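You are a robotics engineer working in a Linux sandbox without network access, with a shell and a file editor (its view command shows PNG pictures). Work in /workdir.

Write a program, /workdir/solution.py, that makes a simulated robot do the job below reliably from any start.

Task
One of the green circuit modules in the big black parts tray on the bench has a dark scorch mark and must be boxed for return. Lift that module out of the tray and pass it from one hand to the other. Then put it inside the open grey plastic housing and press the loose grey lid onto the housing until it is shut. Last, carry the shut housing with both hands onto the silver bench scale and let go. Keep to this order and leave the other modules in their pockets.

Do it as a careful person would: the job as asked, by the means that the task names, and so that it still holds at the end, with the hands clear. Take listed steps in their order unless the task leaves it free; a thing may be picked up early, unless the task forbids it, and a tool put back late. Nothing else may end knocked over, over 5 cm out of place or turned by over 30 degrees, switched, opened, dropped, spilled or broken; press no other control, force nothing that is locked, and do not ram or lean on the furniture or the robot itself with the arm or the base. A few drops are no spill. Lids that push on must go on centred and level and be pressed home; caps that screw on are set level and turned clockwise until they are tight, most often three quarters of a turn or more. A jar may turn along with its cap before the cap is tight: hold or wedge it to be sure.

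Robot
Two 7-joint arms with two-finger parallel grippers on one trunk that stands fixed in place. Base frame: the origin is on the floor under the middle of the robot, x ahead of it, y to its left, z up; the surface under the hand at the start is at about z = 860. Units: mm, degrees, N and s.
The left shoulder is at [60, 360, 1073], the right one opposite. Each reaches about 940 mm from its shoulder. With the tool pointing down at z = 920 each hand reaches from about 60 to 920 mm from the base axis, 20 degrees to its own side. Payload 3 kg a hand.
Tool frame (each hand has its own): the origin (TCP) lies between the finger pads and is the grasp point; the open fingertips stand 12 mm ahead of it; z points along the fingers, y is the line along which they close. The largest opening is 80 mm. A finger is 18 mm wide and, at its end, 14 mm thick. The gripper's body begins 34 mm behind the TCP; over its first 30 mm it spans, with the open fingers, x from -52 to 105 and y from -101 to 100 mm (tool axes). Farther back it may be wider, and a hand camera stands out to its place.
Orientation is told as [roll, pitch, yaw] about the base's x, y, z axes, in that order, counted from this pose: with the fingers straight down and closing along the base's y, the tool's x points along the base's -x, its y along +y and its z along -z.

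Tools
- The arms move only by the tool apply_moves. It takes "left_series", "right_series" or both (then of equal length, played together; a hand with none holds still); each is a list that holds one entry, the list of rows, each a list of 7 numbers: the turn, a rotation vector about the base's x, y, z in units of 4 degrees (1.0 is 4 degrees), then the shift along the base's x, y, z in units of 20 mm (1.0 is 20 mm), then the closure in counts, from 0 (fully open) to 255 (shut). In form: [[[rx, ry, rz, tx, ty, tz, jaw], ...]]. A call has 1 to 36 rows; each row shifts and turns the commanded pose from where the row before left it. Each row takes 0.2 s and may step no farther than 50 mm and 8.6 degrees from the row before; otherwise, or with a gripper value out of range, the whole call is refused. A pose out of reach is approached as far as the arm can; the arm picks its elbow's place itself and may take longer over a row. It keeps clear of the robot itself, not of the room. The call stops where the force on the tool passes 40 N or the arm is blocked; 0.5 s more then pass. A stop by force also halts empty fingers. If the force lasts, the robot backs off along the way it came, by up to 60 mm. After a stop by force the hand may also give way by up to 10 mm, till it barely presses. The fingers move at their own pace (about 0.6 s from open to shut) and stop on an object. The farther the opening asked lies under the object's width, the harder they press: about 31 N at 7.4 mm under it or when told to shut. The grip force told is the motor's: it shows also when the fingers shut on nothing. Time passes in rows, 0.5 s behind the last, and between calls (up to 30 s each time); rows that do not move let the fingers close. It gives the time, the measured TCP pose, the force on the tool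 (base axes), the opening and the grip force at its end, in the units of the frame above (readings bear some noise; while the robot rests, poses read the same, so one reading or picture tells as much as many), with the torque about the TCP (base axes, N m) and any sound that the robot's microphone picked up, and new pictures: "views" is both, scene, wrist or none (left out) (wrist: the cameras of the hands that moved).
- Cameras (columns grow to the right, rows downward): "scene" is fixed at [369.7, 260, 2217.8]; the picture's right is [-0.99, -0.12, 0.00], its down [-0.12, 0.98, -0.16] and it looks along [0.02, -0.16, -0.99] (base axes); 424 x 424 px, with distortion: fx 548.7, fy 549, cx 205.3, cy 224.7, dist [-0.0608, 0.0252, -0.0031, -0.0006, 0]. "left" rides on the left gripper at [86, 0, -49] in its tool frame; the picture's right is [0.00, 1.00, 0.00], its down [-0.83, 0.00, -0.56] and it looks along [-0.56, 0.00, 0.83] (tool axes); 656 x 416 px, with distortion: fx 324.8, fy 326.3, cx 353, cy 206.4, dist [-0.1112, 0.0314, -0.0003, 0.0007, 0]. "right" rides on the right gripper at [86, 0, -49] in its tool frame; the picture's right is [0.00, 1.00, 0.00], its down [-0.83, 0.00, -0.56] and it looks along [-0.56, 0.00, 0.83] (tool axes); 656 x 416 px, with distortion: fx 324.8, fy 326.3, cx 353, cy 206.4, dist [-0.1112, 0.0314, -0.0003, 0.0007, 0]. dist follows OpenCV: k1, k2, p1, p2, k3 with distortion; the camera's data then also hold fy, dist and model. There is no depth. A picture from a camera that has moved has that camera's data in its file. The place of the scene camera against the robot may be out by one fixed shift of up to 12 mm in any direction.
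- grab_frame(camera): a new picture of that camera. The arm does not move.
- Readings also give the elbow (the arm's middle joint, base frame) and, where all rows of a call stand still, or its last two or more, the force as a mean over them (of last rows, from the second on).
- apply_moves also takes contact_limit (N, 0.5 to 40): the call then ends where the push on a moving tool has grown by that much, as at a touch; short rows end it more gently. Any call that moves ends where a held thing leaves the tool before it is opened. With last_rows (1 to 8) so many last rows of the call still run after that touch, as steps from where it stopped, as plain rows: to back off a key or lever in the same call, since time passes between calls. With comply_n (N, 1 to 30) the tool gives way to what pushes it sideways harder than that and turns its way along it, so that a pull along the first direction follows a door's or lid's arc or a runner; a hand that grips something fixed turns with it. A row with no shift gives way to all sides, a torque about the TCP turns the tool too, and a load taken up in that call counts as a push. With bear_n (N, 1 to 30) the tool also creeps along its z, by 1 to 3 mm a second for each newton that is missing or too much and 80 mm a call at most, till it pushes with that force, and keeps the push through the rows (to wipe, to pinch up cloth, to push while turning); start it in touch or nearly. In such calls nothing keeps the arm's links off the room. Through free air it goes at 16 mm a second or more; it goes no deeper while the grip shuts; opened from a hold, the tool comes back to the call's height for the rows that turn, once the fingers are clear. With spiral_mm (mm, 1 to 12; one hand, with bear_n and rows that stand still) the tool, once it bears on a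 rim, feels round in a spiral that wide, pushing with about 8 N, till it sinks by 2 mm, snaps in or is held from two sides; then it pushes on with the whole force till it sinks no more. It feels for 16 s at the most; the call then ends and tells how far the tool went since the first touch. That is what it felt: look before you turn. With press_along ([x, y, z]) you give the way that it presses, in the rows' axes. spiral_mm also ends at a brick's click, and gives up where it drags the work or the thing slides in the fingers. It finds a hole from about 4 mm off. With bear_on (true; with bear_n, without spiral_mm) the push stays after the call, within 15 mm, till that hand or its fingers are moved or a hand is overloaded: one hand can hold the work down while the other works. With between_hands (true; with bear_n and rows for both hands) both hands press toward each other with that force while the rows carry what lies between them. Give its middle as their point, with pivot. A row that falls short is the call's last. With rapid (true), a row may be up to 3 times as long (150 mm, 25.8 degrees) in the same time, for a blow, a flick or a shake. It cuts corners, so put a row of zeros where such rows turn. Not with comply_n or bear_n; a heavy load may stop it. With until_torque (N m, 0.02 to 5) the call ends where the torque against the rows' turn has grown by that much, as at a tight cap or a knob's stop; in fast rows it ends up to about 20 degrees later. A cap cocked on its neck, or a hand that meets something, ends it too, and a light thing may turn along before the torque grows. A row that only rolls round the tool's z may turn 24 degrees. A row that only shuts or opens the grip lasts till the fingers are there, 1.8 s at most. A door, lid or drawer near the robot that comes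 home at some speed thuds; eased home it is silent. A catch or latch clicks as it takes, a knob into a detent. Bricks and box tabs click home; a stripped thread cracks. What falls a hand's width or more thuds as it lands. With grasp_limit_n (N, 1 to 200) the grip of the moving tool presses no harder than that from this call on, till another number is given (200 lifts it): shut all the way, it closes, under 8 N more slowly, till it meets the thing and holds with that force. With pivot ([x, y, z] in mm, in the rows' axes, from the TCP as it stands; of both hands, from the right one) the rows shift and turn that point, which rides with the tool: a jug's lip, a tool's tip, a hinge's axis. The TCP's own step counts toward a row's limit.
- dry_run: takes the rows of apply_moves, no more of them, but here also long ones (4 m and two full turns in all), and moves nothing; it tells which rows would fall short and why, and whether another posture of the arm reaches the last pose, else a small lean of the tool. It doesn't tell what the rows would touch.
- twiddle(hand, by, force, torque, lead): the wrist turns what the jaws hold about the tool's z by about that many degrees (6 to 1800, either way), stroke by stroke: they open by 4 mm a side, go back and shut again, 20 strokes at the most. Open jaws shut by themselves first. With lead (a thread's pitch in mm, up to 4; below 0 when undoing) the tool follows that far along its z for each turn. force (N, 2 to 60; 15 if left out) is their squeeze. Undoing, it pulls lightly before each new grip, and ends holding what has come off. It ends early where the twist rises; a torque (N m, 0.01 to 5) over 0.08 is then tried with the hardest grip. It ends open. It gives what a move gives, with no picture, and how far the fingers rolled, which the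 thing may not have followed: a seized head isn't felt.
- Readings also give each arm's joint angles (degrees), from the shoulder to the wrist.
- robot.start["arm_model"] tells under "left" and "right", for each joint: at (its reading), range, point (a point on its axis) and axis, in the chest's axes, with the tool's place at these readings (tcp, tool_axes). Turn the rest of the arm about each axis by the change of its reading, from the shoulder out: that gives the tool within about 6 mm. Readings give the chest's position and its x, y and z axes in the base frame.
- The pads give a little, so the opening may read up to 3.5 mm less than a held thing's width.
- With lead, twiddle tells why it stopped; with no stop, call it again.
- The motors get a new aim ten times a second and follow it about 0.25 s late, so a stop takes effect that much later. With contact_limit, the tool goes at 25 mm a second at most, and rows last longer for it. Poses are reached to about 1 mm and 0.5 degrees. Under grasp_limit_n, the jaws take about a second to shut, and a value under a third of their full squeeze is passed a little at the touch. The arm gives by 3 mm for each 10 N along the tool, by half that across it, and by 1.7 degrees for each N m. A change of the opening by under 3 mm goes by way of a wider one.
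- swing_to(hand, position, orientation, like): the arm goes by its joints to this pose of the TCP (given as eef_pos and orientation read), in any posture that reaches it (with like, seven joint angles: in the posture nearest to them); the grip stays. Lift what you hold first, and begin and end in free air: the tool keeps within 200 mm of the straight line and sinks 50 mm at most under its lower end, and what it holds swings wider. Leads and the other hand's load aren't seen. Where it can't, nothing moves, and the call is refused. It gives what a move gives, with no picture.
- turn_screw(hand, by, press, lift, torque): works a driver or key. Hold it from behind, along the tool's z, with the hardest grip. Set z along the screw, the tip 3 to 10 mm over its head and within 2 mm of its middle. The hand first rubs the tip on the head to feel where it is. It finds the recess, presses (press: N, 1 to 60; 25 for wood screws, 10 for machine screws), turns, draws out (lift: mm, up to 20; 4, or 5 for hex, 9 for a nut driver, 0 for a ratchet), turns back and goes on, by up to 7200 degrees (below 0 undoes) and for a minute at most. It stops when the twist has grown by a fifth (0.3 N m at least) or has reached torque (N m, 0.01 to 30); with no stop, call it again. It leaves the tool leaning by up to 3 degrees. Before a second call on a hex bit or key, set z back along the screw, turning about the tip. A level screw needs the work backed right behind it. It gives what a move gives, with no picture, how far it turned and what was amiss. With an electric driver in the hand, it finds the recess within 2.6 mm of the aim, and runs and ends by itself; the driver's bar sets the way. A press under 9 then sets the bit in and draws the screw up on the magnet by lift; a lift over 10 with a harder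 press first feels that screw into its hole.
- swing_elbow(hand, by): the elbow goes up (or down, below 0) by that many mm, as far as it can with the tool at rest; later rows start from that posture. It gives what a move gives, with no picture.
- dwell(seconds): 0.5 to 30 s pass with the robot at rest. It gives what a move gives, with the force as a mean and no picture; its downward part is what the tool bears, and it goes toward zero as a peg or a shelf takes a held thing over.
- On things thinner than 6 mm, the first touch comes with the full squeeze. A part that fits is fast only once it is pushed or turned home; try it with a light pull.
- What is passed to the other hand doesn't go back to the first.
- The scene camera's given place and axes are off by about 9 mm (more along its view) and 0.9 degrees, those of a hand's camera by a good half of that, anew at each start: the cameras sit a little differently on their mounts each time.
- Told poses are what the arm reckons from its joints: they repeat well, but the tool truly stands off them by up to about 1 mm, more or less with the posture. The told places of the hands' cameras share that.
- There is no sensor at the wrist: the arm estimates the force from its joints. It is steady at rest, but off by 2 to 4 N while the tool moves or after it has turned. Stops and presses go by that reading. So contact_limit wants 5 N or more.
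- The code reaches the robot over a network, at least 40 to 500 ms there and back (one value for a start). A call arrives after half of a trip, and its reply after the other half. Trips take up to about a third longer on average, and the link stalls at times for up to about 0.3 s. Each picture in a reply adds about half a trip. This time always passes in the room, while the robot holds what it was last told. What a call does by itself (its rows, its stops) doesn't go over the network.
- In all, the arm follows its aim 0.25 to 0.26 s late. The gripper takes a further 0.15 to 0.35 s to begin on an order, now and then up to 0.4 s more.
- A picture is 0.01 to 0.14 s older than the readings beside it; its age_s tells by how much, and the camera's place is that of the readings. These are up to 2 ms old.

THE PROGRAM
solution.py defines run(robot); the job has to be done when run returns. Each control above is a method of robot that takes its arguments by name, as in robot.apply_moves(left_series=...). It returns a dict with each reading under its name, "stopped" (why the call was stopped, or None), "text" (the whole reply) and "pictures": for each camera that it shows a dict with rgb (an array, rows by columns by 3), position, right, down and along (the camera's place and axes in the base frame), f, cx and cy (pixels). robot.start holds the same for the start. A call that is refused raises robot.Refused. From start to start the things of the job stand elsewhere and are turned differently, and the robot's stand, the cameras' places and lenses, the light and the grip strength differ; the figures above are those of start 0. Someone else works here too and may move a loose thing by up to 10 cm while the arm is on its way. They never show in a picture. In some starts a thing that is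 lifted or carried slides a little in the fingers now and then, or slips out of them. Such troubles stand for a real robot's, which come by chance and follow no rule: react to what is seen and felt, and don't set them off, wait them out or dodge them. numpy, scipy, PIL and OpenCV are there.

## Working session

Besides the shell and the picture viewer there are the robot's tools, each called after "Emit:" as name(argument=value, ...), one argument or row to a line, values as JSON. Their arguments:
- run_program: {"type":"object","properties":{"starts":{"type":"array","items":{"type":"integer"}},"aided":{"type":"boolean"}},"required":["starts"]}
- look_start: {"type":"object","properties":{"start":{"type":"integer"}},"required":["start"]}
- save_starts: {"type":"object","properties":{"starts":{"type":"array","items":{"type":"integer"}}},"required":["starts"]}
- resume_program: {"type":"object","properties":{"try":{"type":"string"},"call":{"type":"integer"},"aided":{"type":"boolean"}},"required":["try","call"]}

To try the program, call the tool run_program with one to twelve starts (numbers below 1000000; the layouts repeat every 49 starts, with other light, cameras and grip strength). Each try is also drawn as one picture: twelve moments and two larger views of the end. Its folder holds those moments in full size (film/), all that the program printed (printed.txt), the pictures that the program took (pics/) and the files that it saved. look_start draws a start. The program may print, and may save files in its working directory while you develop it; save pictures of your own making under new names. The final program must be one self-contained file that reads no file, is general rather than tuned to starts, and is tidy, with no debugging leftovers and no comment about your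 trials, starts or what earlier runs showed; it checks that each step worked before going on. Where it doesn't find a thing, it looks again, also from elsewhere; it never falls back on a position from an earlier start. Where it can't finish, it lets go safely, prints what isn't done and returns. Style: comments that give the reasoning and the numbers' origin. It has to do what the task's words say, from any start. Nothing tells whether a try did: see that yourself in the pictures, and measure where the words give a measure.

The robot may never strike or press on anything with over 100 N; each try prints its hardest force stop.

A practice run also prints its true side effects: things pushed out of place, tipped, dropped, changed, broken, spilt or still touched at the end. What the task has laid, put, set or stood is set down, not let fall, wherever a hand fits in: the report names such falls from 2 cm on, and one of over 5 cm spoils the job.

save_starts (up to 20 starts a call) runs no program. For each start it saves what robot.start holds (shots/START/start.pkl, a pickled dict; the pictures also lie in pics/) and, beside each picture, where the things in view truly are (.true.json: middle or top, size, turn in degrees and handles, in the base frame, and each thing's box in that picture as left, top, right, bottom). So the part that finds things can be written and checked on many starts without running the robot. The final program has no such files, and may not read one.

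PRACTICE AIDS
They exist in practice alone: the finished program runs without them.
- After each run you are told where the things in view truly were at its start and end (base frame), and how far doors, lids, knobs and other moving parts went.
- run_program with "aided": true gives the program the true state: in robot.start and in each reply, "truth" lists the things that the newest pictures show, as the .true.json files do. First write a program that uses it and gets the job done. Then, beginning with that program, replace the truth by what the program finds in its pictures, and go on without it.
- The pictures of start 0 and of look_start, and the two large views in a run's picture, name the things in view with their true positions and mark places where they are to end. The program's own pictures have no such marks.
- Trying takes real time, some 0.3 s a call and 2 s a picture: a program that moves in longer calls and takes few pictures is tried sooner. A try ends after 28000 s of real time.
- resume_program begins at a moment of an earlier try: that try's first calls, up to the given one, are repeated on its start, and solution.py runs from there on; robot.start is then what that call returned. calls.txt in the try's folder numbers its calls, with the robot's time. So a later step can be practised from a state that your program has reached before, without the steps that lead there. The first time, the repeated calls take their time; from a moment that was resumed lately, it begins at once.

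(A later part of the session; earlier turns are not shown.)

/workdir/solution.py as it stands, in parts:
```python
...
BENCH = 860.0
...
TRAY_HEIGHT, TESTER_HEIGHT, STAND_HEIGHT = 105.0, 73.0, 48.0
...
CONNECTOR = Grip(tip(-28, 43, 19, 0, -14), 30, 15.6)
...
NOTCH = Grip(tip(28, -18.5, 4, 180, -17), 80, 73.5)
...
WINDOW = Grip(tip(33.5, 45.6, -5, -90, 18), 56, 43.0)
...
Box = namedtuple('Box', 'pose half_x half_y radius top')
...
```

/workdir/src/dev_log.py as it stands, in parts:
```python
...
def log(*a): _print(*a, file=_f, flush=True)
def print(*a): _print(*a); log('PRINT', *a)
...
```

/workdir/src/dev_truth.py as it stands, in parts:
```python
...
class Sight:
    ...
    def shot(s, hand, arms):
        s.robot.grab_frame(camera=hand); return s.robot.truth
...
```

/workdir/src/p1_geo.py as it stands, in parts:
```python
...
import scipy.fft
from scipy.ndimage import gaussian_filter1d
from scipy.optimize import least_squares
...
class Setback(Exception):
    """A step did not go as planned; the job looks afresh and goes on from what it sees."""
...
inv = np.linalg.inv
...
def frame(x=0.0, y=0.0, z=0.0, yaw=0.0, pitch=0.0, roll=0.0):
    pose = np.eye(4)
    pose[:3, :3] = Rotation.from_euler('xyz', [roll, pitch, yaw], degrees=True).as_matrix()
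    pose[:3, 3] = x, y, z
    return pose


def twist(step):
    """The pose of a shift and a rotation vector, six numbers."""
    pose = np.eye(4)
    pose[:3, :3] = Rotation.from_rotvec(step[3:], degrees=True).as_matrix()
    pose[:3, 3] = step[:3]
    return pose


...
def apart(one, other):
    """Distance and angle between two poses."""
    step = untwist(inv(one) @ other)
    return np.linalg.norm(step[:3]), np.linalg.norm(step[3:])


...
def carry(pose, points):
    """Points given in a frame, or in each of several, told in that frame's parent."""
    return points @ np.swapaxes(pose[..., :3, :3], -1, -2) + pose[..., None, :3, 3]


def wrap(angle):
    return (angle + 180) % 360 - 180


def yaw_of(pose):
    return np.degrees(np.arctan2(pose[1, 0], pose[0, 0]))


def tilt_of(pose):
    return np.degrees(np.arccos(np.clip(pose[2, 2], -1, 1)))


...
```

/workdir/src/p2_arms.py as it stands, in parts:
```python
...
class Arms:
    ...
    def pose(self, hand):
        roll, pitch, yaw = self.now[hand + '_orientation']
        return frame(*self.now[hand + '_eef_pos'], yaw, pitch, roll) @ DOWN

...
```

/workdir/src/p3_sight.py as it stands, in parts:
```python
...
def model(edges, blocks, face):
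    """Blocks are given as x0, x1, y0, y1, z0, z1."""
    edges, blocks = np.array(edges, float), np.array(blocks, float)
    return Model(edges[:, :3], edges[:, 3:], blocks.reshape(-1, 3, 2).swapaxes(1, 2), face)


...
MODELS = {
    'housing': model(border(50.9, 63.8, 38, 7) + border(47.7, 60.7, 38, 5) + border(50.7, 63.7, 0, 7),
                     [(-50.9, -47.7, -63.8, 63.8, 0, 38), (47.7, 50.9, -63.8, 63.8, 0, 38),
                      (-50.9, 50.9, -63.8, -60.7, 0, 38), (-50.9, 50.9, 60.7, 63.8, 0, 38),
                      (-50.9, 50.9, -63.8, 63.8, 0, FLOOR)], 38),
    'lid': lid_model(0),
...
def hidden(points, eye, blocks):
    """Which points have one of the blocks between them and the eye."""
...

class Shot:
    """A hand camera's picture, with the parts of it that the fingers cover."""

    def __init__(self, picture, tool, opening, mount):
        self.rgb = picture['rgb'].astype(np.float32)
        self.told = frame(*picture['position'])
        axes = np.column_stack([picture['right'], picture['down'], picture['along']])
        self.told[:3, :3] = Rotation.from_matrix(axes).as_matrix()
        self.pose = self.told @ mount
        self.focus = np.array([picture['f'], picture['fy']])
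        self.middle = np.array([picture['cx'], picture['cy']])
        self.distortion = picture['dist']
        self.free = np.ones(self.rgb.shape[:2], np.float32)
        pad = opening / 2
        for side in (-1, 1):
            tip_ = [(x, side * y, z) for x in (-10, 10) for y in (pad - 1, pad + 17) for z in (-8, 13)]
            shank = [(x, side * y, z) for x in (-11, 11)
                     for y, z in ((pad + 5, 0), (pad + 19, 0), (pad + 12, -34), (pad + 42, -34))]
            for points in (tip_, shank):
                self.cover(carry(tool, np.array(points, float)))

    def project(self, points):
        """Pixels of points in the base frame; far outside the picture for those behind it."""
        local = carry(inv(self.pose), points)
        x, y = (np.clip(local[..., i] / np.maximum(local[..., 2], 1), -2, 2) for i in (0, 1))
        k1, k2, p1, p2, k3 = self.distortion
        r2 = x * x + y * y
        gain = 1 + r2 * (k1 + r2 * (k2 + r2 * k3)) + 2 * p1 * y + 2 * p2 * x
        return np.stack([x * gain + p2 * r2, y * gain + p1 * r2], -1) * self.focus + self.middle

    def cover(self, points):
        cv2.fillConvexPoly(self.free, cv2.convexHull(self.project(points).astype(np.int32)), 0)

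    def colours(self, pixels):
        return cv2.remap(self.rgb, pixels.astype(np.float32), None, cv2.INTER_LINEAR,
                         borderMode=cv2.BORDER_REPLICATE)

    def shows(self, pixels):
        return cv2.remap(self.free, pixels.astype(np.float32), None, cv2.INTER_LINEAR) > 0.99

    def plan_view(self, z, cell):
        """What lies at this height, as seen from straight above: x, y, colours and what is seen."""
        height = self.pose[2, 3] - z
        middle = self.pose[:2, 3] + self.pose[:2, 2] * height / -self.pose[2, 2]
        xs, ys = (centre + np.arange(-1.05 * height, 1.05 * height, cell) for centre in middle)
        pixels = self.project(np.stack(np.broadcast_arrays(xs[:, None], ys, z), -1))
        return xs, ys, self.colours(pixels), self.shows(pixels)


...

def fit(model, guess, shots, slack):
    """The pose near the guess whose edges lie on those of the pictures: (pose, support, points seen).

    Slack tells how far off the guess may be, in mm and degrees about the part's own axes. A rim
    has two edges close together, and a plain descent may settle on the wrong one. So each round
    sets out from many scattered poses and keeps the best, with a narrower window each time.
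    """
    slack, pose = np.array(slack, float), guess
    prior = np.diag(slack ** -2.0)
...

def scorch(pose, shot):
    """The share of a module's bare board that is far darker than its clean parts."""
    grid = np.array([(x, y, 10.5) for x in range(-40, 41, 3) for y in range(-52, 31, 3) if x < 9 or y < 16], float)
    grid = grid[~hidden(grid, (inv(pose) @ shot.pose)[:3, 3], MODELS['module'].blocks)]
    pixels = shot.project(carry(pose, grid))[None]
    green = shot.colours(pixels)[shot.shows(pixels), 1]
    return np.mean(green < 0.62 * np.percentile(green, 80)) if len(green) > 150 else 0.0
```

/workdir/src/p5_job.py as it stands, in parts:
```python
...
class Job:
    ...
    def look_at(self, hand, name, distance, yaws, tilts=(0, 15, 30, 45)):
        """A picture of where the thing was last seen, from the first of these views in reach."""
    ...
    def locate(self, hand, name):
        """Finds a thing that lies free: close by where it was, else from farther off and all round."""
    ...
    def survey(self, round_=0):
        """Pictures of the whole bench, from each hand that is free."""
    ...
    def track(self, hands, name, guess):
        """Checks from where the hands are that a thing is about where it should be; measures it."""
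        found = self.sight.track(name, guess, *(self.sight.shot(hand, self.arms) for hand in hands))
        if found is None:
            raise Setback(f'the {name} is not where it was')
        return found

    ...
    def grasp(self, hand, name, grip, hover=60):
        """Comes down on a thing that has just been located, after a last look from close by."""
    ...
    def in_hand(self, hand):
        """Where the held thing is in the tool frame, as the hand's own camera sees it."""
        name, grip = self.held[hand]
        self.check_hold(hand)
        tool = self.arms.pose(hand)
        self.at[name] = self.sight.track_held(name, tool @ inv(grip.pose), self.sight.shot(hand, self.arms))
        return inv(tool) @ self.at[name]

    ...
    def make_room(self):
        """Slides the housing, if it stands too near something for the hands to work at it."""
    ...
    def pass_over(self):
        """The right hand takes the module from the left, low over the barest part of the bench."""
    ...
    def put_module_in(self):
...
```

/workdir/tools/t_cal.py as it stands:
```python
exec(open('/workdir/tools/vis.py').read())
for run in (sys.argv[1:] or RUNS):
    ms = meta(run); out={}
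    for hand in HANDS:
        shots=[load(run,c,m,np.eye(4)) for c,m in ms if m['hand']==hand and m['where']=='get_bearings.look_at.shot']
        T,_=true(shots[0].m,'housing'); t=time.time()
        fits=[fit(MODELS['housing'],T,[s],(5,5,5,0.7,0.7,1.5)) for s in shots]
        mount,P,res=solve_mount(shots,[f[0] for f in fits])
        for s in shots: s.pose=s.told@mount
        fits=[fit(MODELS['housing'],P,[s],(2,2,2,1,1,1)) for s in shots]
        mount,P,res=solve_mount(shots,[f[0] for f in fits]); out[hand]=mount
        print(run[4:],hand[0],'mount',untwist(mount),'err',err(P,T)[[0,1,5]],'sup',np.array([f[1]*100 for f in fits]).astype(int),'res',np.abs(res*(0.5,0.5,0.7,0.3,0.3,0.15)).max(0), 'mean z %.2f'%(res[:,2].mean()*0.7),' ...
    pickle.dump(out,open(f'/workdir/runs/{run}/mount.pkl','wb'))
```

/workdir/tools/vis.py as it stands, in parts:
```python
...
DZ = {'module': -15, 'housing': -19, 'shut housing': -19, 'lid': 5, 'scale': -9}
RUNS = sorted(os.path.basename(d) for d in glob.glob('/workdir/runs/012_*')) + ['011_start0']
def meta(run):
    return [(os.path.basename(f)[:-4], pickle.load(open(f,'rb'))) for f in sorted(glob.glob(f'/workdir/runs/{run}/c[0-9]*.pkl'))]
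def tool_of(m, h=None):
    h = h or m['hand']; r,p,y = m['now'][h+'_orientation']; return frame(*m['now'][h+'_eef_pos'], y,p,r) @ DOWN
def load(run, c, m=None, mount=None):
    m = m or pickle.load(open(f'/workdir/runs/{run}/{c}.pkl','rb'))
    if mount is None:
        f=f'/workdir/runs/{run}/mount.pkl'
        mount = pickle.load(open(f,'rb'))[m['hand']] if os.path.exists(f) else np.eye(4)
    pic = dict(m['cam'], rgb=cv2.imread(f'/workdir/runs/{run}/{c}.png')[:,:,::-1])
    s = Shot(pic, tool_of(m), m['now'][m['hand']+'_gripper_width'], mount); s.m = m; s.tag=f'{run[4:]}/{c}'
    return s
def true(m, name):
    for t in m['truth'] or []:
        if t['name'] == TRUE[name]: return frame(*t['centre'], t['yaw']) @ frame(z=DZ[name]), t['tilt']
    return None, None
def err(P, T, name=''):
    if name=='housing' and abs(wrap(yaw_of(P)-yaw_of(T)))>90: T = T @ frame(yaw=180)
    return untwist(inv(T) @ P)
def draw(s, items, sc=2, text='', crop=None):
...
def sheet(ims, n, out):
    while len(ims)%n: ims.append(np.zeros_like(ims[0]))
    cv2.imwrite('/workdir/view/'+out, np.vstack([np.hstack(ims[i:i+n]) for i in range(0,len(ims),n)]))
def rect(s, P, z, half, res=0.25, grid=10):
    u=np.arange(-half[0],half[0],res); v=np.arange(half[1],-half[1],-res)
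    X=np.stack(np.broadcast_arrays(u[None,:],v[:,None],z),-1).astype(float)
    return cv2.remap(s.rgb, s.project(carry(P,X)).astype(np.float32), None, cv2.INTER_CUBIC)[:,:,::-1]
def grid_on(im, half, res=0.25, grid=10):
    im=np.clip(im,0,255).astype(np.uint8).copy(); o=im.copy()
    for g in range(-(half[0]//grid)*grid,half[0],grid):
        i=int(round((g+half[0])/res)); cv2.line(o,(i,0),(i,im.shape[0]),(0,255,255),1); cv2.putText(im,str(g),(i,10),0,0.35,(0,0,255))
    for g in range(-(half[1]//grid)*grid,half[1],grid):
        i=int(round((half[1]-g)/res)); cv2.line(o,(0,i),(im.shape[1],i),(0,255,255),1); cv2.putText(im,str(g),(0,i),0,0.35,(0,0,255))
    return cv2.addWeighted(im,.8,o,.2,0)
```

View /workdir/view/a.png

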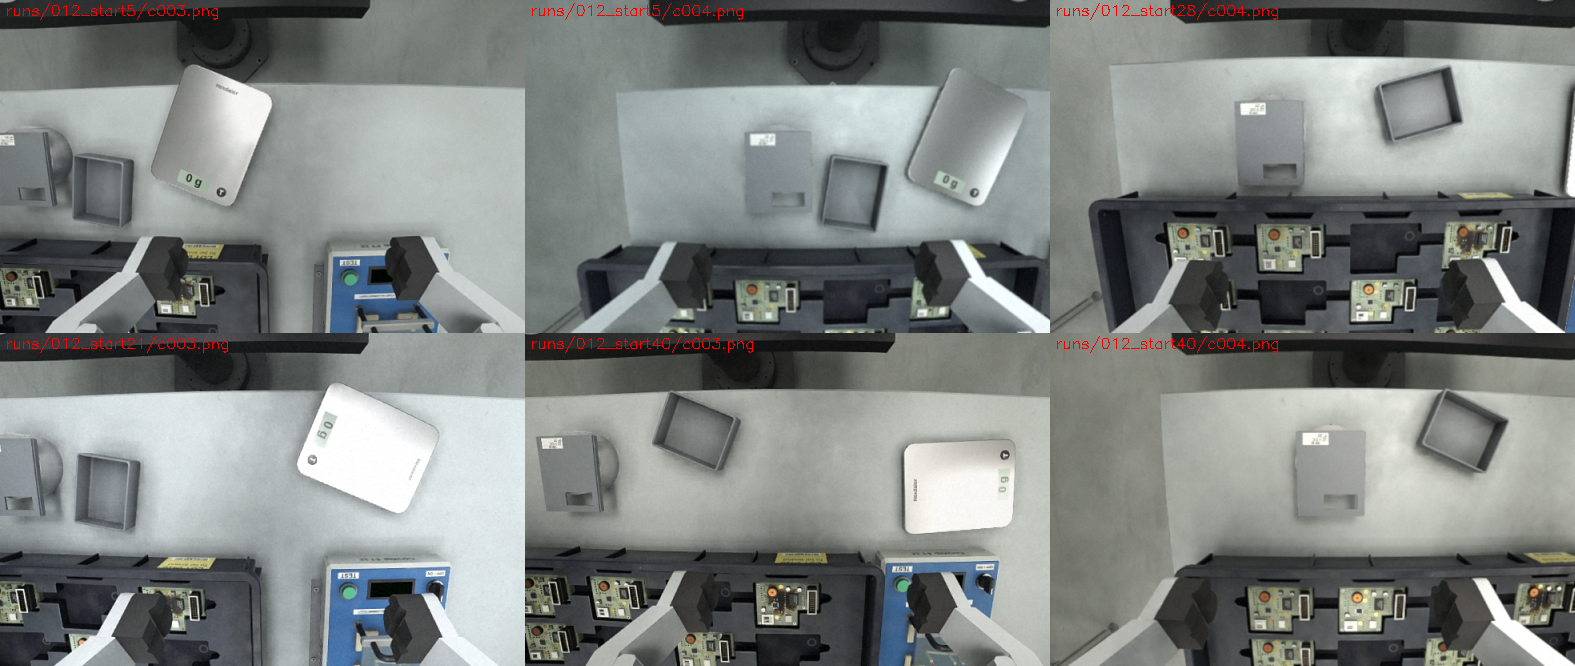

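```bash
cd /workdir; python3 - <<'E'
s=open('src/p3_sight.py').read()
a=s.index("class Shot:"); 
s=s[:a]+'''class Shot:
    """A hand camera's picture, with the parts of it that the fingers cover."""

    def __init__(self, picture, tool, opening, mount, tint):
        self.rgb = (picture['rgb'] / tint).astype(np.float32)
        self.told = frame(*picture['position'])
        axes = np.column_stack([picture['right'], picture['down'], picture['along']])
        self.told[:3, :3] = Rotation.from_matrix(axes).as_matrix()
        self.pose = self.told @ mount
        self.focus = np.array([picture['f'], picture['fy']])
        self.middle = np.array([picture['cx'], picture['cy']])
        self.distortion = picture['dist']
        self.free = np.ones(self.rgb.shape[:2], np.float32)
        pad = opening / 2
        for side in (-1, 1):
            end = [(x, side * y, z) for x in (-10, 10) for y in (pad - 1, pad + 17) for z in (-8, 13)]
            shank = [(x, side * y, z) for x in (-11, 11)
                     for y, z in ((pad + 5, 0), (pad + 19, 0), (pad + 12, -34), (pad + 42, -34))]
            for points in (end, shank):
                self.cover(carry(tool, np.array(points, float)))

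    def project(self, points):
        """Pixels of points in the base frame; far outside the picture for those behind it."""
        local = carry(inv(self.pose), points)
        x, y = (np.clip(local[..., i] / np.maximum(local[..., 2], 1), -2, 2) for i in (0, 1))
        k1, k2, p1, p2, k3 = self.distortion
        r2 = x * x + y * y
        gain = 1 + r2 * (k1 + r2 * (k2 + r2 * k3)) + 2 * p1 * y + 2 * p2 * x
        return np.stack([x * gain + p2 * r2, y * gain + p1 * r2], -1) * self.focus + self.middle

    def cover(self, points):
        cv2.fillConvexPoly(self.free, cv2.convexHull(self.project(points).astype(np.int32)), 0)

    def colours(self, pixels):
        return cv2.remap(self.rgb, pixels.astype(np.float32), None, cv2.INTER_LINEAR,
                         borderMode=cv2.BORDER_REPLICATE)

    def shows(self, pixels):
        return cv2.remap(self.free, pixels.astype(np.float32), None, cv2.INTER_LINEAR) > 0.99

    def plan_view(self, xs, ys, z):
        """What lies at this height, drawn as from straight above: colours, and where it is seen."""
        pixels = self.project(np.stack(np.broadcast_arrays(xs[:, None], ys, z), -1))
        return self.colours(pixels), self.shows(pixels)

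    def patch(self, model, pose, x0, x1, y0, y1):
        """Colours at those points of a patch of a part's face that are in view, 2 apart."""
        points = np.array([(x, y, model.face + 0.5)
                           for x in np.arange(x0, x1 + 1, 2) for y in np.arange(y0, y1 + 1, 2)])
        pixels = self.project(carry(pose, points))[None]
        seen = self.shows(pixels) & ~hidden(points, (inv(pose) @ self.pose)[:3, 3], model.blocks)
        return self.colours(pixels)[seen]


def bench_colour(shot):
    """The bench is neutral and light, and fills most of a picture from above."""
    colours = shot.rgb[shot.free > 0]
    low, high = np.percentile(colours[:, 1], (60, 90))
    return np.median(colours[(colours[:, 1] >= low) & (colours[:, 1] <= high)], 0)


def greenish(colours):
    """A board has 12 % less blue than green, the bench as much and the tray 8 % more."""
    red, green, blue = np.moveaxis(colours, -1, 0)
    return (blue < 0.945 * green) & (blue > 0.7 * green) & (red < 1.04 * green) & (green > 50)


# ---------------------------------------------------------------- finding and measuring a part

FAINT = 0.015       # change of brightness per pixel, as a share, at which an edge counts half


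def candidates(model, shot, xs, ys, z, allowed):
    """Level poses at this z, best first, whose face lies along the edges of the picture.

    Edges are written as complex numbers with their direction doubled, so that both flanks count
    alike and texture cancels. One FFT per yaw then scores every place, on cells twice as large.
    """
    colours, seen = shot.plan_view(xs, ys, z + model.face)
    dx, dy = np.gradient(np.log(cv2.GaussianBlur(colours.mean(-1), (0, 0), 0.8) + 15))
    slope = (dx + 1j * dy) * cv2.erode(seen.astype(np.uint8), np.ones((5, 5)))
    field = slope ** 2 / (np.abs(slope) ** 2 + FAINT ** 2)
    field = (gaussian_filter(field, 1.0) - gaussian_filter(field, 5.0))[::2, ::2]    # drops soft shadows
    cell, (rows, columns) = 2 * (xs[1] - xs[0]), field.shape
    shape = [scipy.fft.next_fast_len(size + int(140 / cell)) for size in field.shape]
    spectrum = scipy.fft.fft2(field.astype(np.complex64), shape)
    on_face = model.points[:, 2] == model.face
    places, tangents = (v[on_face, 0] + 1j * v[on_face, 1] for v in (model.points, model.tangents))
    best, best_yaw = np.zeros(field.shape, np.float32), np.zeros(field.shape)
    for yaw in range(0, 360, 3):
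        turn = np.exp(1j * np.radians(yaw))
        template = np.zeros(shape, np.complex64)
        cells = -places * turn / cell
        np.add.at(template, (np.rint(cells.real).astype(int), np.rint(cells.imag).astype(int)),
                  -np.conj(tangents * turn) ** 2)
        score = scipy.fft.ifft2(spectrum * scipy.fft.fft2(template)).real[:rows, :columns]
        best_yaw[score > best] = yaw
        best = np.maximum(best, score)
    best *= (allowed(colours) & seen)[::2, ::2]
    peaks = np.argwhere((best == cv2.dilate(best, np.ones((15, 15)))) & (best > 0))
    return [frame(xs[2 * i], ys[2 * j], z, best_yaw[i, j]) for i, j in sorted(peaks, key=lambda p: -best[tuple(p)])]


def clues(model, pose, shot, slack):
    """Looks across each visible point of the model for edges nearby that run the same way.

    Returns, per point: how a small twist of the part moves it across its edge (pixels per mm or
    degree), and the offsets (pixels) and strengths (0 to 1) of the five best edges there.
    """
    pixels = shot.project(carry(pose, model.points))
    ahead = shot.project(carry(pose, model.points + 0.5 * model.tangents)) - pixels
    keep = shot.shows(pixels[None])[0] & (np.linalg.norm(ahead, axis=1) > 0.1)
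    keep &= ~hidden(model.points, (inv(pose) @ shot.pose)[:3, 3], model.blocks)
    if not keep.any():
        return np.zeros((0, 6)), np.zeros((0, 5)), np.zeros((0, 5))
    pixels, along = pixels[keep], ahead[keep] / np.linalg.norm(ahead[keep], axis=1)[:, None]
    across = along[:, ::-1] * (1, -1)
    nudges = np.array([twist(step) for step in np.eye(6) * 0.1])
    rates = ((shot.project(carry(pose @ nudges, model.points[keep])) - pixels) * across).sum(-1).T / 0.1
    reach = np.clip(2.5 * np.linalg.norm(rates * slack, axis=1), 4, 60)[:, None]
    offsets = np.arange(-np.ceil(reach.max()) - 2, np.ceil(reach.max()) + 2.1, 0.5)
    lines = pixels[:, None] + offsets[:, None] * across[:, None]
    strips = np.array([shot.colours(lines + step * along[:, None]) for step in range(-3, 4)])
    strips = gaussian_filter1d(strips, 1.2, axis=2)
    profiles = strips.mean(0)
    light = np.linalg.norm(profiles, axis=-1) + 25
    slopes = np.linalg.norm(np.gradient(profiles, 0.5, axis=1), axis=-1) / light
    unevenness = np.linalg.norm(strips.std(0), axis=-1) / light      # along the edge
    before, here, after = slopes[:, :-2], slopes[:, 1:-1], slopes[:, 2:]
    peak = (here > before) & (here >= after) & (np.abs(offsets[1:-1]) < reach) & shot.shows(lines)[:, 1:-1]
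    strengths = peak * here ** 2 / (here ** 2 + FAINT ** 2 + (1.5 * unevenness[:, 1:-1]) ** 2)
    offsets = offsets[1:-1] + 0.25 * (after - before) / np.maximum(2 * here - before - after, 1e-6)
    best = np.argsort(-strengths * np.exp(-0.5 * (offsets / reach) ** 2), axis=1)[:, :5]
    return rates, *(np.take_along_axis(values, best, 1) for values in (offsets, strengths))


'''+s[s.index("def fit("):s.index("def scorch(")]+'''def marked(name, pose, shot):
    """Whether the face shows what marks this part out. A mark that is out of view passes."""
    def tone(*sides):
        greens = shot.patch(MODELS[name], pose, *sides)[:, 1]
        return np.median(greens) if len(greens) > 8 else np.nan
    if name == 'module':        # green along the edges, and a middle that is far darker
        margin = np.concatenate([shot.patch(MODELS[name], pose, *sides)
                                 for sides in ((-34, 32, -54, -50), (18, 34, 11, 15), (-24, 0, 23, 25))])
        return len(margin) > 20 and greenish(margin).mean() > 0.5 and \\
            not tone(-20, 8, -14, -6) > 0.7 * np.median(margin[:, 1])
    if name == 'scale':         # the black button
        return not tone(48, 62, -91, -80) > 0.75 * tone(35, 43, -95, -75)
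    if name == 'housing':
        return True
    return not tone(30, 43, -63, -48) < 1.12 * tone(20, 44, -42, -30)       # the white label
'''
s=s.replace("def plan_view","def plan_view")
open('src/p3_sight.py','w').write(s)
v=open('tools/vis.py').read()
v=v.replace("mount); s.m = m","mount, tint(run,m['hand']) if wb else np.ones(3)); s.m = m").replace("mount=None):","mount=None, wb=True):")
v+='''
_T={}
def tint(run,hand):
    if (run,hand) not in _T:
        c,m=[(c,m) for c,m in meta(run) if m['hand']==hand][0]; b=bench_colour(load(run,c,m,np.eye(4),False)); _T[run,hand]=b/b[1]
    return _T[run,hand]
'''
open('tools/vis.py','w').write(v)
E
sed -i 's/^from scipy.ndimage import gaussian_filter1d/from scipy.ndimage import gaussian_filter, gaussian_filter1d/' src/p1_geo.py
cat > tools/t_find.py <<'E'
exec(open('/workdir/tools/vis.py').read())
Z={'housing':860,'scale':860,'lid':918,'module':909}
for run in (sys.argv[1:] or RUNS):
    ms=[(c,m) for c,m in meta(run) if m['where']=='get_bearings.survey.shot']
    shots=[load(run,c,m,np.eye(4)) for c,m in ms]
    tr={name:[t for t in (true(m,name)[0] for c,m in meta(run)) if t is not None][0] for name in Z}
    out=''; t0=time.time()
    for name in Z:
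        T=tr[name]; out+=' | '+name[:3]
        for s in shots:
            xs=np.arange(150,900,1.5); ys=s.pose[1,3]+np.arange(-500,500,1.5)
            if name=='module': al=lambda c: cv2.blur(greenish(c).astype(np.float32),(55,55))>0.15
            else: al=lambda c: ((xs>tr['lid'][0,3]-150)&(xs<tr['module'][0,3]-94-40))[:,None]
            for k,C in enumerate(candidates(MODELS[name],s,xs,ys,Z[name],al)[:8 if name=='module' else 4]):
                P,q,n=fit(MODELS[name],C,[s],(4,4,5,0.7,0.7,2.5))
                e=err(P,T,name); ok=np.linalg.norm(e[:2])<16 and abs(e[5])<4; mk=marked(name,P,s)
                if ok or (q>0.4 and mk): out+=f" {s.m['hand'][0]}{k}{'*' if ok else ''}{'' if mk else 'X'}:{q*100:.0f}"
    print(run[4:],out,'%.1fs'%(time.time()-t0))
E
python3 tools/t_find.py & python3 tools/t_cal.py > /tmp/o_cal; wait; cut -c1-150 /tmp/o_cal | head -6
```

```text
start1  | hou l0*:62 r1*:69 | sca l0*:58 r0*:61 r2:41 | lid r0*:67 | mod 11.3s
start18  | hou l0*:60 r0*:79 | sca l0*:57 | lid r0*:70 | mod l0*:47 16.8s
start20  | hou l0*:79 l3:45 r0*:63 | sca l0*:67 r0*:64 | lid l0*:79 r0*:69 | mod l0*:50 r7*:48 14.5s
start21  | hou l0*:77 r0*:74 | sca l0*:69 | lid r0*:74 | mod 11.4s
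start24  | hou l0*:68 r0*:58 | sca l0*:60 | lid l0*:80 r0*:76 | mod l0*:48 7.7s
start28  | hou l0*:74 r0*:63 | sca l0*:64 | lid r0*:63 | mod l0*:45 7.0s
start36  | hou l0*:70 r0*:56 | sca l0*:66 | lid r0*:67 | mod 6.1s
start4  | hou l0*:59 r0*:75 | sca l0*:71 | lid r0*:74 r1:44 | mod 5.4s
start40  | hou l1*:77 r0*:61 | sca l0*:67 | lid l0*:81 r0*:64 | mod l0*:55 r5*:41 6.6s
start46  | hou l0*:80 r0*:62 | sca l0*:70 | lid l0*:73 r0*:74 | mod l0*:50 6.7s
start47  | hou l0*:81 r0*:66 | sca l0*:66 | lid r0*:66 | mod l0*:48 7.7s
start5  | hou l0*:76 r0*:65 | sca l0*:68 r0*:66 | lid l0*:79 r0*:48 | mod 5.2s
start0  | hou l0*:73 r0*:79 | sca l0*:82 r0*:56 | lid r0*:70 | mod 5.6s
start1 l mount [-0.1  1.9 -1.7  0.2 -0.2  0.2] err [-0.4 -0.4 -0.2] sup [82 74 77 72] res [0.4 0.2 1.2 0.6 0.7 0.1] mean z 0.01 1.7s
start1 r mount [-0.4  4.4 -0.6 -0.1  0.  -0. ] err [-0.2 -0.3  0. ] sup [84 80 73 78] res [0.5 0.3 0.7 0.1 0.3 0. ] mean z -0.03 2.6s
start18 l mount [ 0.1 -0.4  1.2  0.3 -0.2 -0.5] err [-0.8 -0.3 -0.6] sup [68 79 83 83] res [0.2 0.5 1.6 0.4 0.3 0.1] mean z -0.36 1.6s
start18 r mount [ 0.4  1.1 -1.6 -0.1  0.  -0.2] err [-1.2 -0.1 -0.3] sup [75 78 77 82] res [0.4 0.2 0.8 0.4 0.6 0.2] mean z 0.12 1.4s
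start20 l mount [ 0.1  1.9 -8.2 -0.   0.3  0.1] err [-0.6  0.6 -0.6] sup [77 79 78 82] res [0.2 0.1 1.2 0.6 0.3 0. ] mean z -0.28 2.0s
start20 r mount [-3.2  0.7 -6.6 -0.1 -0.5  0.1] err [-0.8  0.4  0.3] sup [78 77 84 82] res [0.2 0.2 0.9 0.3 0.2 0.1] mean z 0.05 2.9s
```

```bash
cd /workdir; rm -f view/a.png; python3 - <<'E'
exec(open('/workdir/tools/vis.py').read())
ims=[]
for run,c,z in (('012_start40','c003',860),('012_start40','c003',965),('012_start5','c003',860),('012_start5','c003',965),('012_start28','c003',860),('012_start28','c003',925)):
    s=load(run,c); T=[t for t in (true(m,'module')[0] for c,m in meta(run)) if t is not None][0]
    P=frame(T[0,3]-70,T[1,3]+220,0,90)
    im=grid_on(rect(s,P,z,(250,120),0.66),(250,120),0.66,20); cv2.putText(im,f'{run} z{z} cam{(s.pose[:2,3]-P[:2,3]).round()}',(30,30),0,0.5,(0,0,255)); ims.append(im)
sheet(ims,2,'a.png')
E
```

```text
(no output)
```

View /workdir/view/a.png

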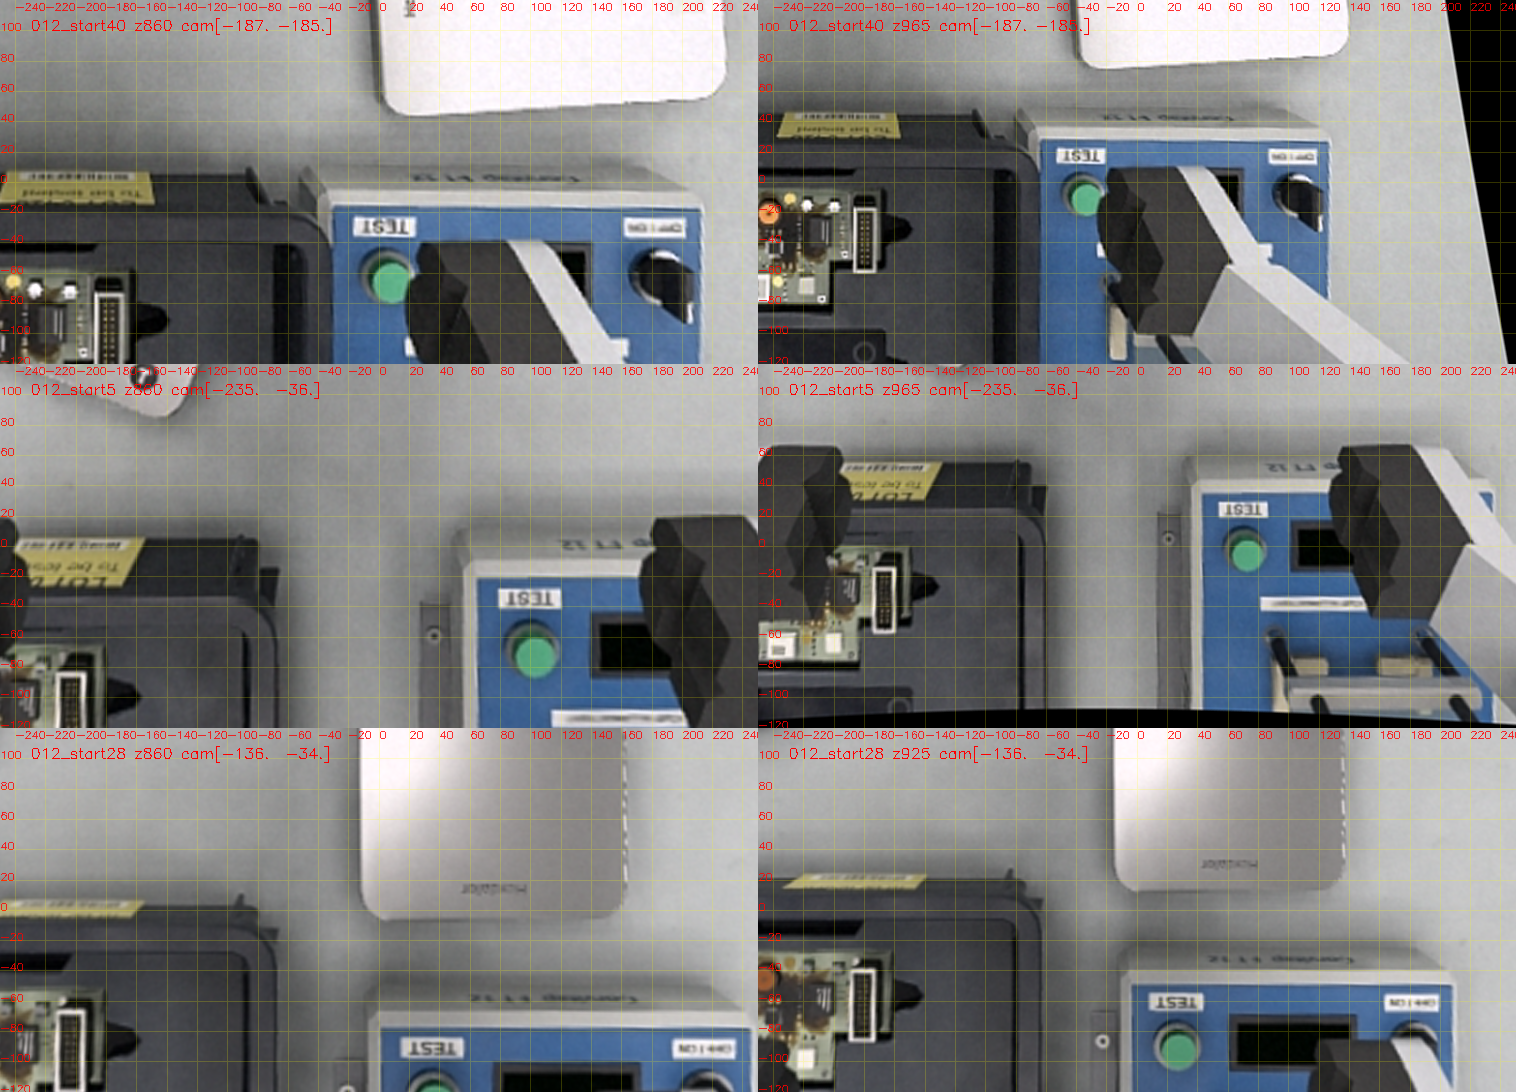

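```bash
cd /workdir; cat >> src/p3_sight.py <<'E'


def largest_blob(mask):
    mask = cv2.morphologyEx(mask.astype(np.uint8), cv2.MORPH_OPEN, np.ones((5, 5)))
    _, labels, stats, _ = cv2.connectedComponentsWithStats(mask)
    if len(stats) < 2 or stats[1:, cv2.CC_STAT_AREA].max() < 400:
        raise Setback('the tray and the tester cannot be made out')
    return labels == 1 + stats[1:, cv2.CC_STAT_AREA].argmax()


def furniture(shot):
    """The x of the bench's near edge, and the boxes of tray and tester, which stand square to it."""
    xs, ys = np.arange(50, 1000, 2.0), shot.pose[1, 3] + np.arange(-400, 450, 2.0)
    colours, seen = shot.plan_view(xs, ys, BENCH)
    light = np.median(np.where(seen, colours[..., 1], 0), 1)
    edge = xs[3 + np.argmax((light[6:] - light[:-6]) * light[6:])]      # from dim floor to light bench
    behind = (xs > edge + 100)[:, None]
    # The tray's outline is that of its foot or of its rim, which stands out 19 farther all round.
    front, left = -np.inf, np.inf
    for z, overhang in ((BENCH, 19), (BENCH + TRAY_HEIGHT, 0)):
        colours, seen = shot.plan_view(xs, ys, z)
        _, green, blue = np.moveaxis(cv2.blur(colours, (3, 3)), -1, 0)
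        tray = largest_blob(seen & behind & (green < 0.52 * bench_colour(shot)[1])
                            & (blue > 0.97 * green) & (blue < 1.3 * green))
        front = max(front, np.percentile(xs[tray.argmax(0)[tray.any(0)]], 30) - overhang)
        left = min(left, np.percentile(ys[::-1][tray[:, ::-1].argmax(1)[tray.any(1)]], 80) + overhang)
    # The tester's blue panel lies 55 up, in a case that is 20 longer and 12 wider.
    colours, seen = shot.plan_view(xs, ys, BENCH + 55)
    rows, columns = np.nonzero(largest_blob(seen & behind & (colours[..., 2] > 1.6 * colours[..., 0] + 10)))
    near, right = xs[rows.min()] - 20, ys[columns.min()] - 12
    return edge, {'tray': Box(frame(front + 300, left - 400, BENCH), 285, 385, 15, BENCH + TRAY_HEIGHT),
                  'tester': Box(frame(near + 150, right + 130, BENCH), 150, 130, 0, BENCH + TESTER_HEIGHT)}
E
python3 - <<'E'
exec(open('/workdir/tools/vis.py').read())
for run in RUNS:
    tr={name:[t for t in (true(m,name)[0] for c,m in meta(run)) if t is not None][0] for name in ('lid','module')}
    s=load(run,'c003',None,np.eye(4)); e,b=furniture(s); L=tr['lid'][:2,3]; M=tr['module'][:2,3]
    print(run[4:],'edge',e-L[0],'tray',b['tray'].pose[:2,3]+(-300,400)-M,'tester',b['tester'].pose[:2,3]-(150,130)-L)
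E
cat > tools/t_track.py <<'E'
exec(open('/workdir/tools/vis.py').read())
rng=np.random.default_rng(1)
def held_cover(s,name,P):
    b=MODELS[name].blocks; pts=np.array([(b[k,i,0],b[k,j,1],b[k,l,2]) for k in range(len(b)) for i in(0,1) for j in(0,1) for l in(0,1)])
    s.cover(carry(P,pts*1.04))
CASES={
'mod_loc':('module','box_module.locate.look_at.shot',(3,3,4,3,3,2)),
'mod_hover':('module','box_module.grasp.track.shot',(3,3,1.5,1,1,2)),
'hou_loc':('housing','box_module.locate.look_at.shot',(3,3,1,.3,.3,2)),
'hou_hover':('housing','box_module.make_room.grasp.track.shot',(3,3,1,.3,.3,2)),
'hou_mod':('housing','box_module.put_module_in.track.shot',(3,3,1,.3,.3,2)),
'hou_lid':('housing','shut_lid.track.shot',(3,3,1,.3,.3,2)),
'lid_loc':('lid','shut_lid.locate.look_at.shot',(3,3,4,3,3,2)),
'lid_hover':('lid','shut_lid.grasp.track.shot',(3,3,1.5,1,1,2)),
'shut_loc':('shut housing','weigh.locate.look_at.shot',(3,3,4,3,3,2)),
'shut_hover':('shut housing','weigh.track.shot',(3,3,1,.3,.3,2)),
'mod_right':('module','box_module.put_module_in.track.shot',(2,1,2,1.5,3,1.5)),
'mod_left':('module','box_module.pass_over.in_hand.shot',(2,1,2,1.5,3,1.5)),
'lid_held':('lid','shut_lid.track.shot',(1.5,2,2,4,2,1.5)),
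}
for case in sys.argv[1:]:
    name,where,slack=CASES[case]; E=[];Q=[];ims=[]
    for run in RUNS:
        for c,m in meta(run):
            if m['where']!=where: continue
            T,tl=true(m,name); tool=tool_of(m)
            if T is None: continue
            s=load(run,c,m)
            G={'mod_right':NOTCH,'lid_held':WINDOW,'mod_left':CONNECTOR}.get(case)
            if G: cen=carry(T,np.array([[0,0,-DZ[name]]]))[0]; yw=yaw_of(T); T=tool@inv(G.pose)
            elif tl or not s.shows(s.project(T[None,:3,3])[None])[0,0] and 'loc' in case or ('loc' in case and np.linalg.norm((inv(s.pose)@T)[:2,3])>60): continue
            if case=='hou_mod': held_cover(s,'module',tool@inv(NOTCH.pose))
            if case=='hou_lid': held_cover(s,'lid',tool@inv(WINDOW.pose))
            if name=='shut housing':
                L,ltl=true(m,'lid')
                if L is None or ltl or T[2,3]>880: continue
                if abs(wrap(yaw_of(L)-yaw_of(T)))>90: T=T@frame(yaw=180)
            P,q,n=fit(MODELS[name],T@twist(rng.standard_normal(6)*slack*0.8),[s],slack)
            e=err(P,T,name); 
            if G:
                d=T[:3,:3].T@(carry(P,np.array([[0,0,-DZ[name]]]))[0]-cen); e=np.r_[d,tilt_of(P)-tl,0,wrap(yaw_of(P)-yw)]
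            bad=np.abs(e[:3]).max()>2.5 or np.abs(e[3:]).max()>1.6 or q<0.5 or not marked(name,P,s)
            if bad: print('  ',case,s.tag,e,'q%.2f'%q,n,marked(name,P,s), 'tilt',tl)
            if bad or len(ims)<1: ims.append(draw(s,[(MODELS[name],P,(0,255,0))],1.2))
            E.append(e);Q.append((q,n))
    E=np.array(E);Q=np.array(Q); print(case,len(E),'mean',E.mean(0),'sd',E.std(0),'q %.2f..%.2f'%(Q[:,0].min(),np.median(Q[:,0])),'n',Q[:,1].min())
    sheet(ims[:6],2,case+'.png')
E
python3 tools/t_track.py mod_loc mod_hover hou_loc hou_hover hou_mod hou_lid > /tmp/o1 & python3 tools/t_track.py lid_loc lid_hover shut_loc shut_hover mod_right mod_left lid_held; wait; cat /tmp/o1
```

```text
start1 edge -148.0 tray [-91.  176.8] tester [142.  598.8]
start18 edge -148.0 tray [-99. 177.] tester [142. 556.]
start20 edge -148.0 tray [-99.  157.8] tester [136.  548.8]
start21 edge -148.0 tray [-93.  165.6] tester [140.  553.6]
start24 edge -160.0 tray [-107.   164.9] tester [128.  561.9]
start28 edge -136.0 tray [-85.  174.7] tester [146.  554.7]
start36 edge -150.0 tray [-94. 160.] tester [146. 556.]
start4 edge -154.0 tray [-98.  174.1] tester [132.  558.1]
start40 edge -152.0 tray [-105.   153.6] tester [132.  551.6]
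start46 edge -146.0 tray [-98.  158.5] tester [136.  552.5]
start47 edge -148.0 tray [-91.  165.5] tester [140.  553.5]
start5 edge -154.0 tray [-95.  168.3] tester [130.  558.3]
start0 edge -146.0 tray [-97.  182.5] tester [138.  558.5]
lid_loc 10 mean [-0.3  0.2  1.  -0.2 -0.1  0.2] sd [0.5 0.7 0.4 0.2 0.2 0.1] q 0.68..0.76 n 244.0
lid_hover 10 mean [ 0.  -0.7  1.   0.1 -0.2  0.3] sd [0.4 0.6 0.5 0.2 0.3 0.1] q 0.73..0.77 n 202.0
shut_loc 20 mean [-0.6 -0.4  0.3 -0.5 -0.3  0. ] sd [0.9 0.6 0.7 0.3 0.3 0.4] q 0.65..0.74 n 244.0
   shut_hover start5/c119 [-1.1 -1.9  0.6 -0.3 -0.3  0.8] q0.45 276 True tilt 0
shut_hover 16 mean [-0.4 -0.5  0.3  0.1 -0.1 -0.2] sd [1.  1.1 0.7 0.2 0.2 0.4] q 0.45..0.59 n 276.0
   mod_right start1/c046 [0.2 1.  1.1 0.5 0.  0.6] q0.39 200 False tilt 16
   mod_right start20/c058 [-3.7 -2.1  2.2 -0.9  0.  -1.4] q0.45 167 True tilt 15
   mod_right start24/c058 [-1.5 -0.8  2.1 -0.6  0.  -0.1] q0.42 158 False tilt 16
   mod_right start28/c046 [ 1.4 -0.6  2.1  0.1  0.   0.2] q0.47 143 True tilt 15
   mod_right start36/c076 [ 2.2 -2.3  1.3  1.1  0.   1.2] q0.44 198 True tilt 17
   mod_right start36/c087 [ 0.3 -2.9  4.4 -3.1  0.  -2.7] q0.36 162 False tilt 17
   mod_right start4/c058 [-2.5  0.5 -0.5  1.3  0.   1.1] q0.34 157 True tilt 16
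   mod_right start46/c058 [-1.1 -0.   2.8 -0.4  0.   1.4] q0.42 183 True tilt 14
   mod_right start47/c062 [-1.1 -0.3  0.6 -0.4  0.  -0.8] q0.45 209 True tilt 15
   mod_right start5/c074 [ 1.4 -0.2  0.1  0.8  0.  -1.5] q0.24 173 True tilt 15
   mod_right start0/c058 [ 0.1 -1.  -2.8  3.8  0.   0.9] q0.31 188 False tilt 15
mod_right 11 mean [-0.4 -0.8  1.2  0.2  0.  -0.1] sd [1.7 1.1 1.8 1.6 0.  1.3] q 0.24..0.42 n 143.0
   mod_left start1/c035 [ 0.4  2.3 -2.   1.5  0.  -0.3] q0.48 189 True tilt 0
   mod_left start21/c076 [-0.   0.2  5.7 -9.3  0.  -0.2] q0.46 186 False tilt 11
   mod_left start28/c035 [ 3.1  1.7 -1.3  2.5  0.  -0.6] q0.52 188 True tilt 0
   mod_left start4/c047 [-0.3  2.4  0.7 -0.1  0.   1.9] q0.47 179 True tilt 1
   mod_left start40/c049 [ 2.5  2.8  2.4 -4.4  0.   0. ] q0.50 187 True tilt 8
   mod_left start40/c063 [ 2.9  0.6  5.1 -8.5  0.  -0.8] q0.42 188 False tilt 12
   mod_left start46/c047 [-1.2  1.6  0.6  0.6  0.  -1.8] q0.50 192 True tilt 2
   mod_left start5/c063 [-0.8  1.   1.5  0.7  0.  -0. ] q0.50 183 True tilt 0
   mod_left start0/c047 [ 1.2  1.5 -1.2  1.3  0.  -0.3] q0.50 191 True tilt 0
mod_left 15 mean [ 0.6  1.   1.  -0.8  0.  -0.3] sd [1.4 1.1 2.1 3.5 0.  0.8] q 0.42..0.50 n 179.0
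   lid_held start1/c066 [ 1.7 -0.6 -0.7  3.6  0.  -0.6] q0.61 117 True tilt 0
   lid_held start20/c078 [-0.2  0.6 -0.6  4.5  0.   0.9] q0.56 123 True tilt 0
   lid_held start24/c078 [-1.3  0.3 -0.7  4.   0.  -0.3] q0.57 117 True tilt 0
   lid_held start28/c066 [-1.6 -0.7  2.3  2.4  0.   0.4] q0.46 121 True tilt 1
   lid_held start36/c107 [ 0.8 -0.9  4.7 -4.1  0.   1. ] q0.47 122 True tilt 7
   lid_held start4/c078 [-0.5  1.4  2.6  2.1  0.   0.6] q0.58 116 True tilt 1
   lid_held start47/c082 [-1.2 -0.3 -1.3  2.6  0.   1.1] q0.70 126 True tilt 3
   lid_held start5/c094 [ 0.9  0.1 -0.3  3.   0.   1.3] q0.54 116 True tilt 1
   lid_held start0/c078 [1.3 0.1 0.3 4.2 0.  1.1] q0.65 115 True tilt 0
lid_held 10 mean [-0.2 -0.2  0.5  2.3  0.   0.6] sd [1.3 0.8 1.9 2.4 0.  0.6] q 0.46..0.57 n 115.0
   mod_loc start18/c053 [-0.5  1.2  3.  -0.4  1.1 -0.4] q0.69 291 True tilt 0
   mod_loc start18/c070 [-0.2  0.8  3.5 -0.8  0.6 -0.2] q0.69 291 True tilt 0
   mod_loc start20/c038 [-0.2  0.9  3.7  2.7  0.6 -0.6] q0.65 307 True tilt 0
   mod_loc start20/c067 [-0.5  0.4  2.5 -0.1 -0.2  0.7] q0.70 298 True tilt 0
   mod_loc start21/c053 [-0.6 -0.2  0.5 -2.5  1.  -1. ] q0.63 293 True tilt 0
   mod_loc start24/c038 [-1.4  0.3  4.2 -0.6  0.5 -0. ] q0.65 260 True tilt 0
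   mod_loc start24/c065 [-1.1 -0.8  2.6  0.2 -0.1  0.3] q0.72 292 True tilt 0
   mod_loc start28/c026 [-0.2  0.9  4.8  2.9 -0.2 -0.2] q0.69 316 True tilt 0
   mod_loc start36/c038 [ 0.4 -0.1  1.7 -2.1  1.5 -0.6] q0.57 293 True tilt 0
   mod_loc start36/c056 [ 3.5  1.  -5.2  2.3 -3.9  0.7] q0.56 292 True tilt 0
   mod_loc start4/c038 [ 2.   1.8 -0.1  2.2 -2.9  0.5] q0.60 293 True tilt 0
   mod_loc start40/c026 [-0.4 -1.7  2.7 -1.3  0.1 -0.5] q0.71 255 True tilt 0
   mod_loc start46/c038 [-1.   1.6  3.4  2.1 -0.3  0.1] q0.63 260 True tilt 0
   mod_loc start46/c065 [-0.6  0.9  2.8  0.2 -0.1 -0.2] q0.76 292 True tilt 0
   mod_loc start5/c081 [-0.3 -0.2  3.3  0.5 -0.   1. ] q0.67 286 True tilt 0
   mod_loc start5/c083 [ 0.1 -0.6  2.7  0.  -0.3  1.1] q0.68 286 True tilt 0
   mod_loc start0/c038 [-0.8 -0.5 -0.1 -2.7  1.1 -0.9] q0.61 293 True tilt 0
mod_loc 35 mean [-0.4 -0.1  1.8 -0.  -0.3  0.2] sd [0.9 0.9 1.7 1.3 1.  0.5] q 0.52..0.69 n 254.0
   mod_hover start18/c073 [-0.8  0.8  1.2  0.1 -0.3  0.3] q0.46 306 True tilt 0
   mod_hover start24/c041 [-0.6 -0.2  2.5 -0.1  0.8  0.2] q0.47 304 True tilt 0
   mod_hover start36/c041 [-1.1  0.6  1.6 -0.  -0.6  0.3] q0.48 305 True tilt 0
   mod_hover start36/c059 [-0.9  0.6  1.6 -0.1 -0.7  0.6] q0.42 305 True tilt 0
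   mod_hover start4/c041 [ 1.1  1.7  2.6 -0.4  0.1 -0.3] q0.52 306 True tilt 0
   mod_hover start40/c029 [ 1.5 -0.9 -0.1  1.1 -0.   0. ] q0.45 306 True tilt 0
mod_hover 15 mean [-0.2  0.3  1.3  0.1  0.2 -0. ] sd [1.  0.7 0.7 0.3 0.4 0.3] q 0.42..0.51 n 304.0
hou_loc 39 mean [-0.3  0.4  0.5 -0.   0.   0.1] sd [0.7 0.8 0.4 0.2 0.2 0.4] q 0.69..0.82 n 270.0
hou_hover 13 mean [-0.3  0.3 -0.5  0.   0.1 -0.2] sd [0.7 1.  0.6 0.2 0.1 0.4] q 0.70..0.74 n 297.0
hou_mod 11 mean [-0.5  0.3  0.6 -0.1 -0.1  0.2] sd [0.9 0.7 0.7 0.3 0.4 0.2] q 0.59..0.66 n 266.0
   hou_lid start36/c107 [-12.4  -1.6  -0.5   0.   -0.2  -0.3] q0.35 163 True tilt 0
hou_lid 10 mean [-1.7  0.2 -0.3  0.1  0.   0.3] sd [3.7 1.4 0.4 0.2 0.2 0.3] q 0.35..0.79 n 155.0
```

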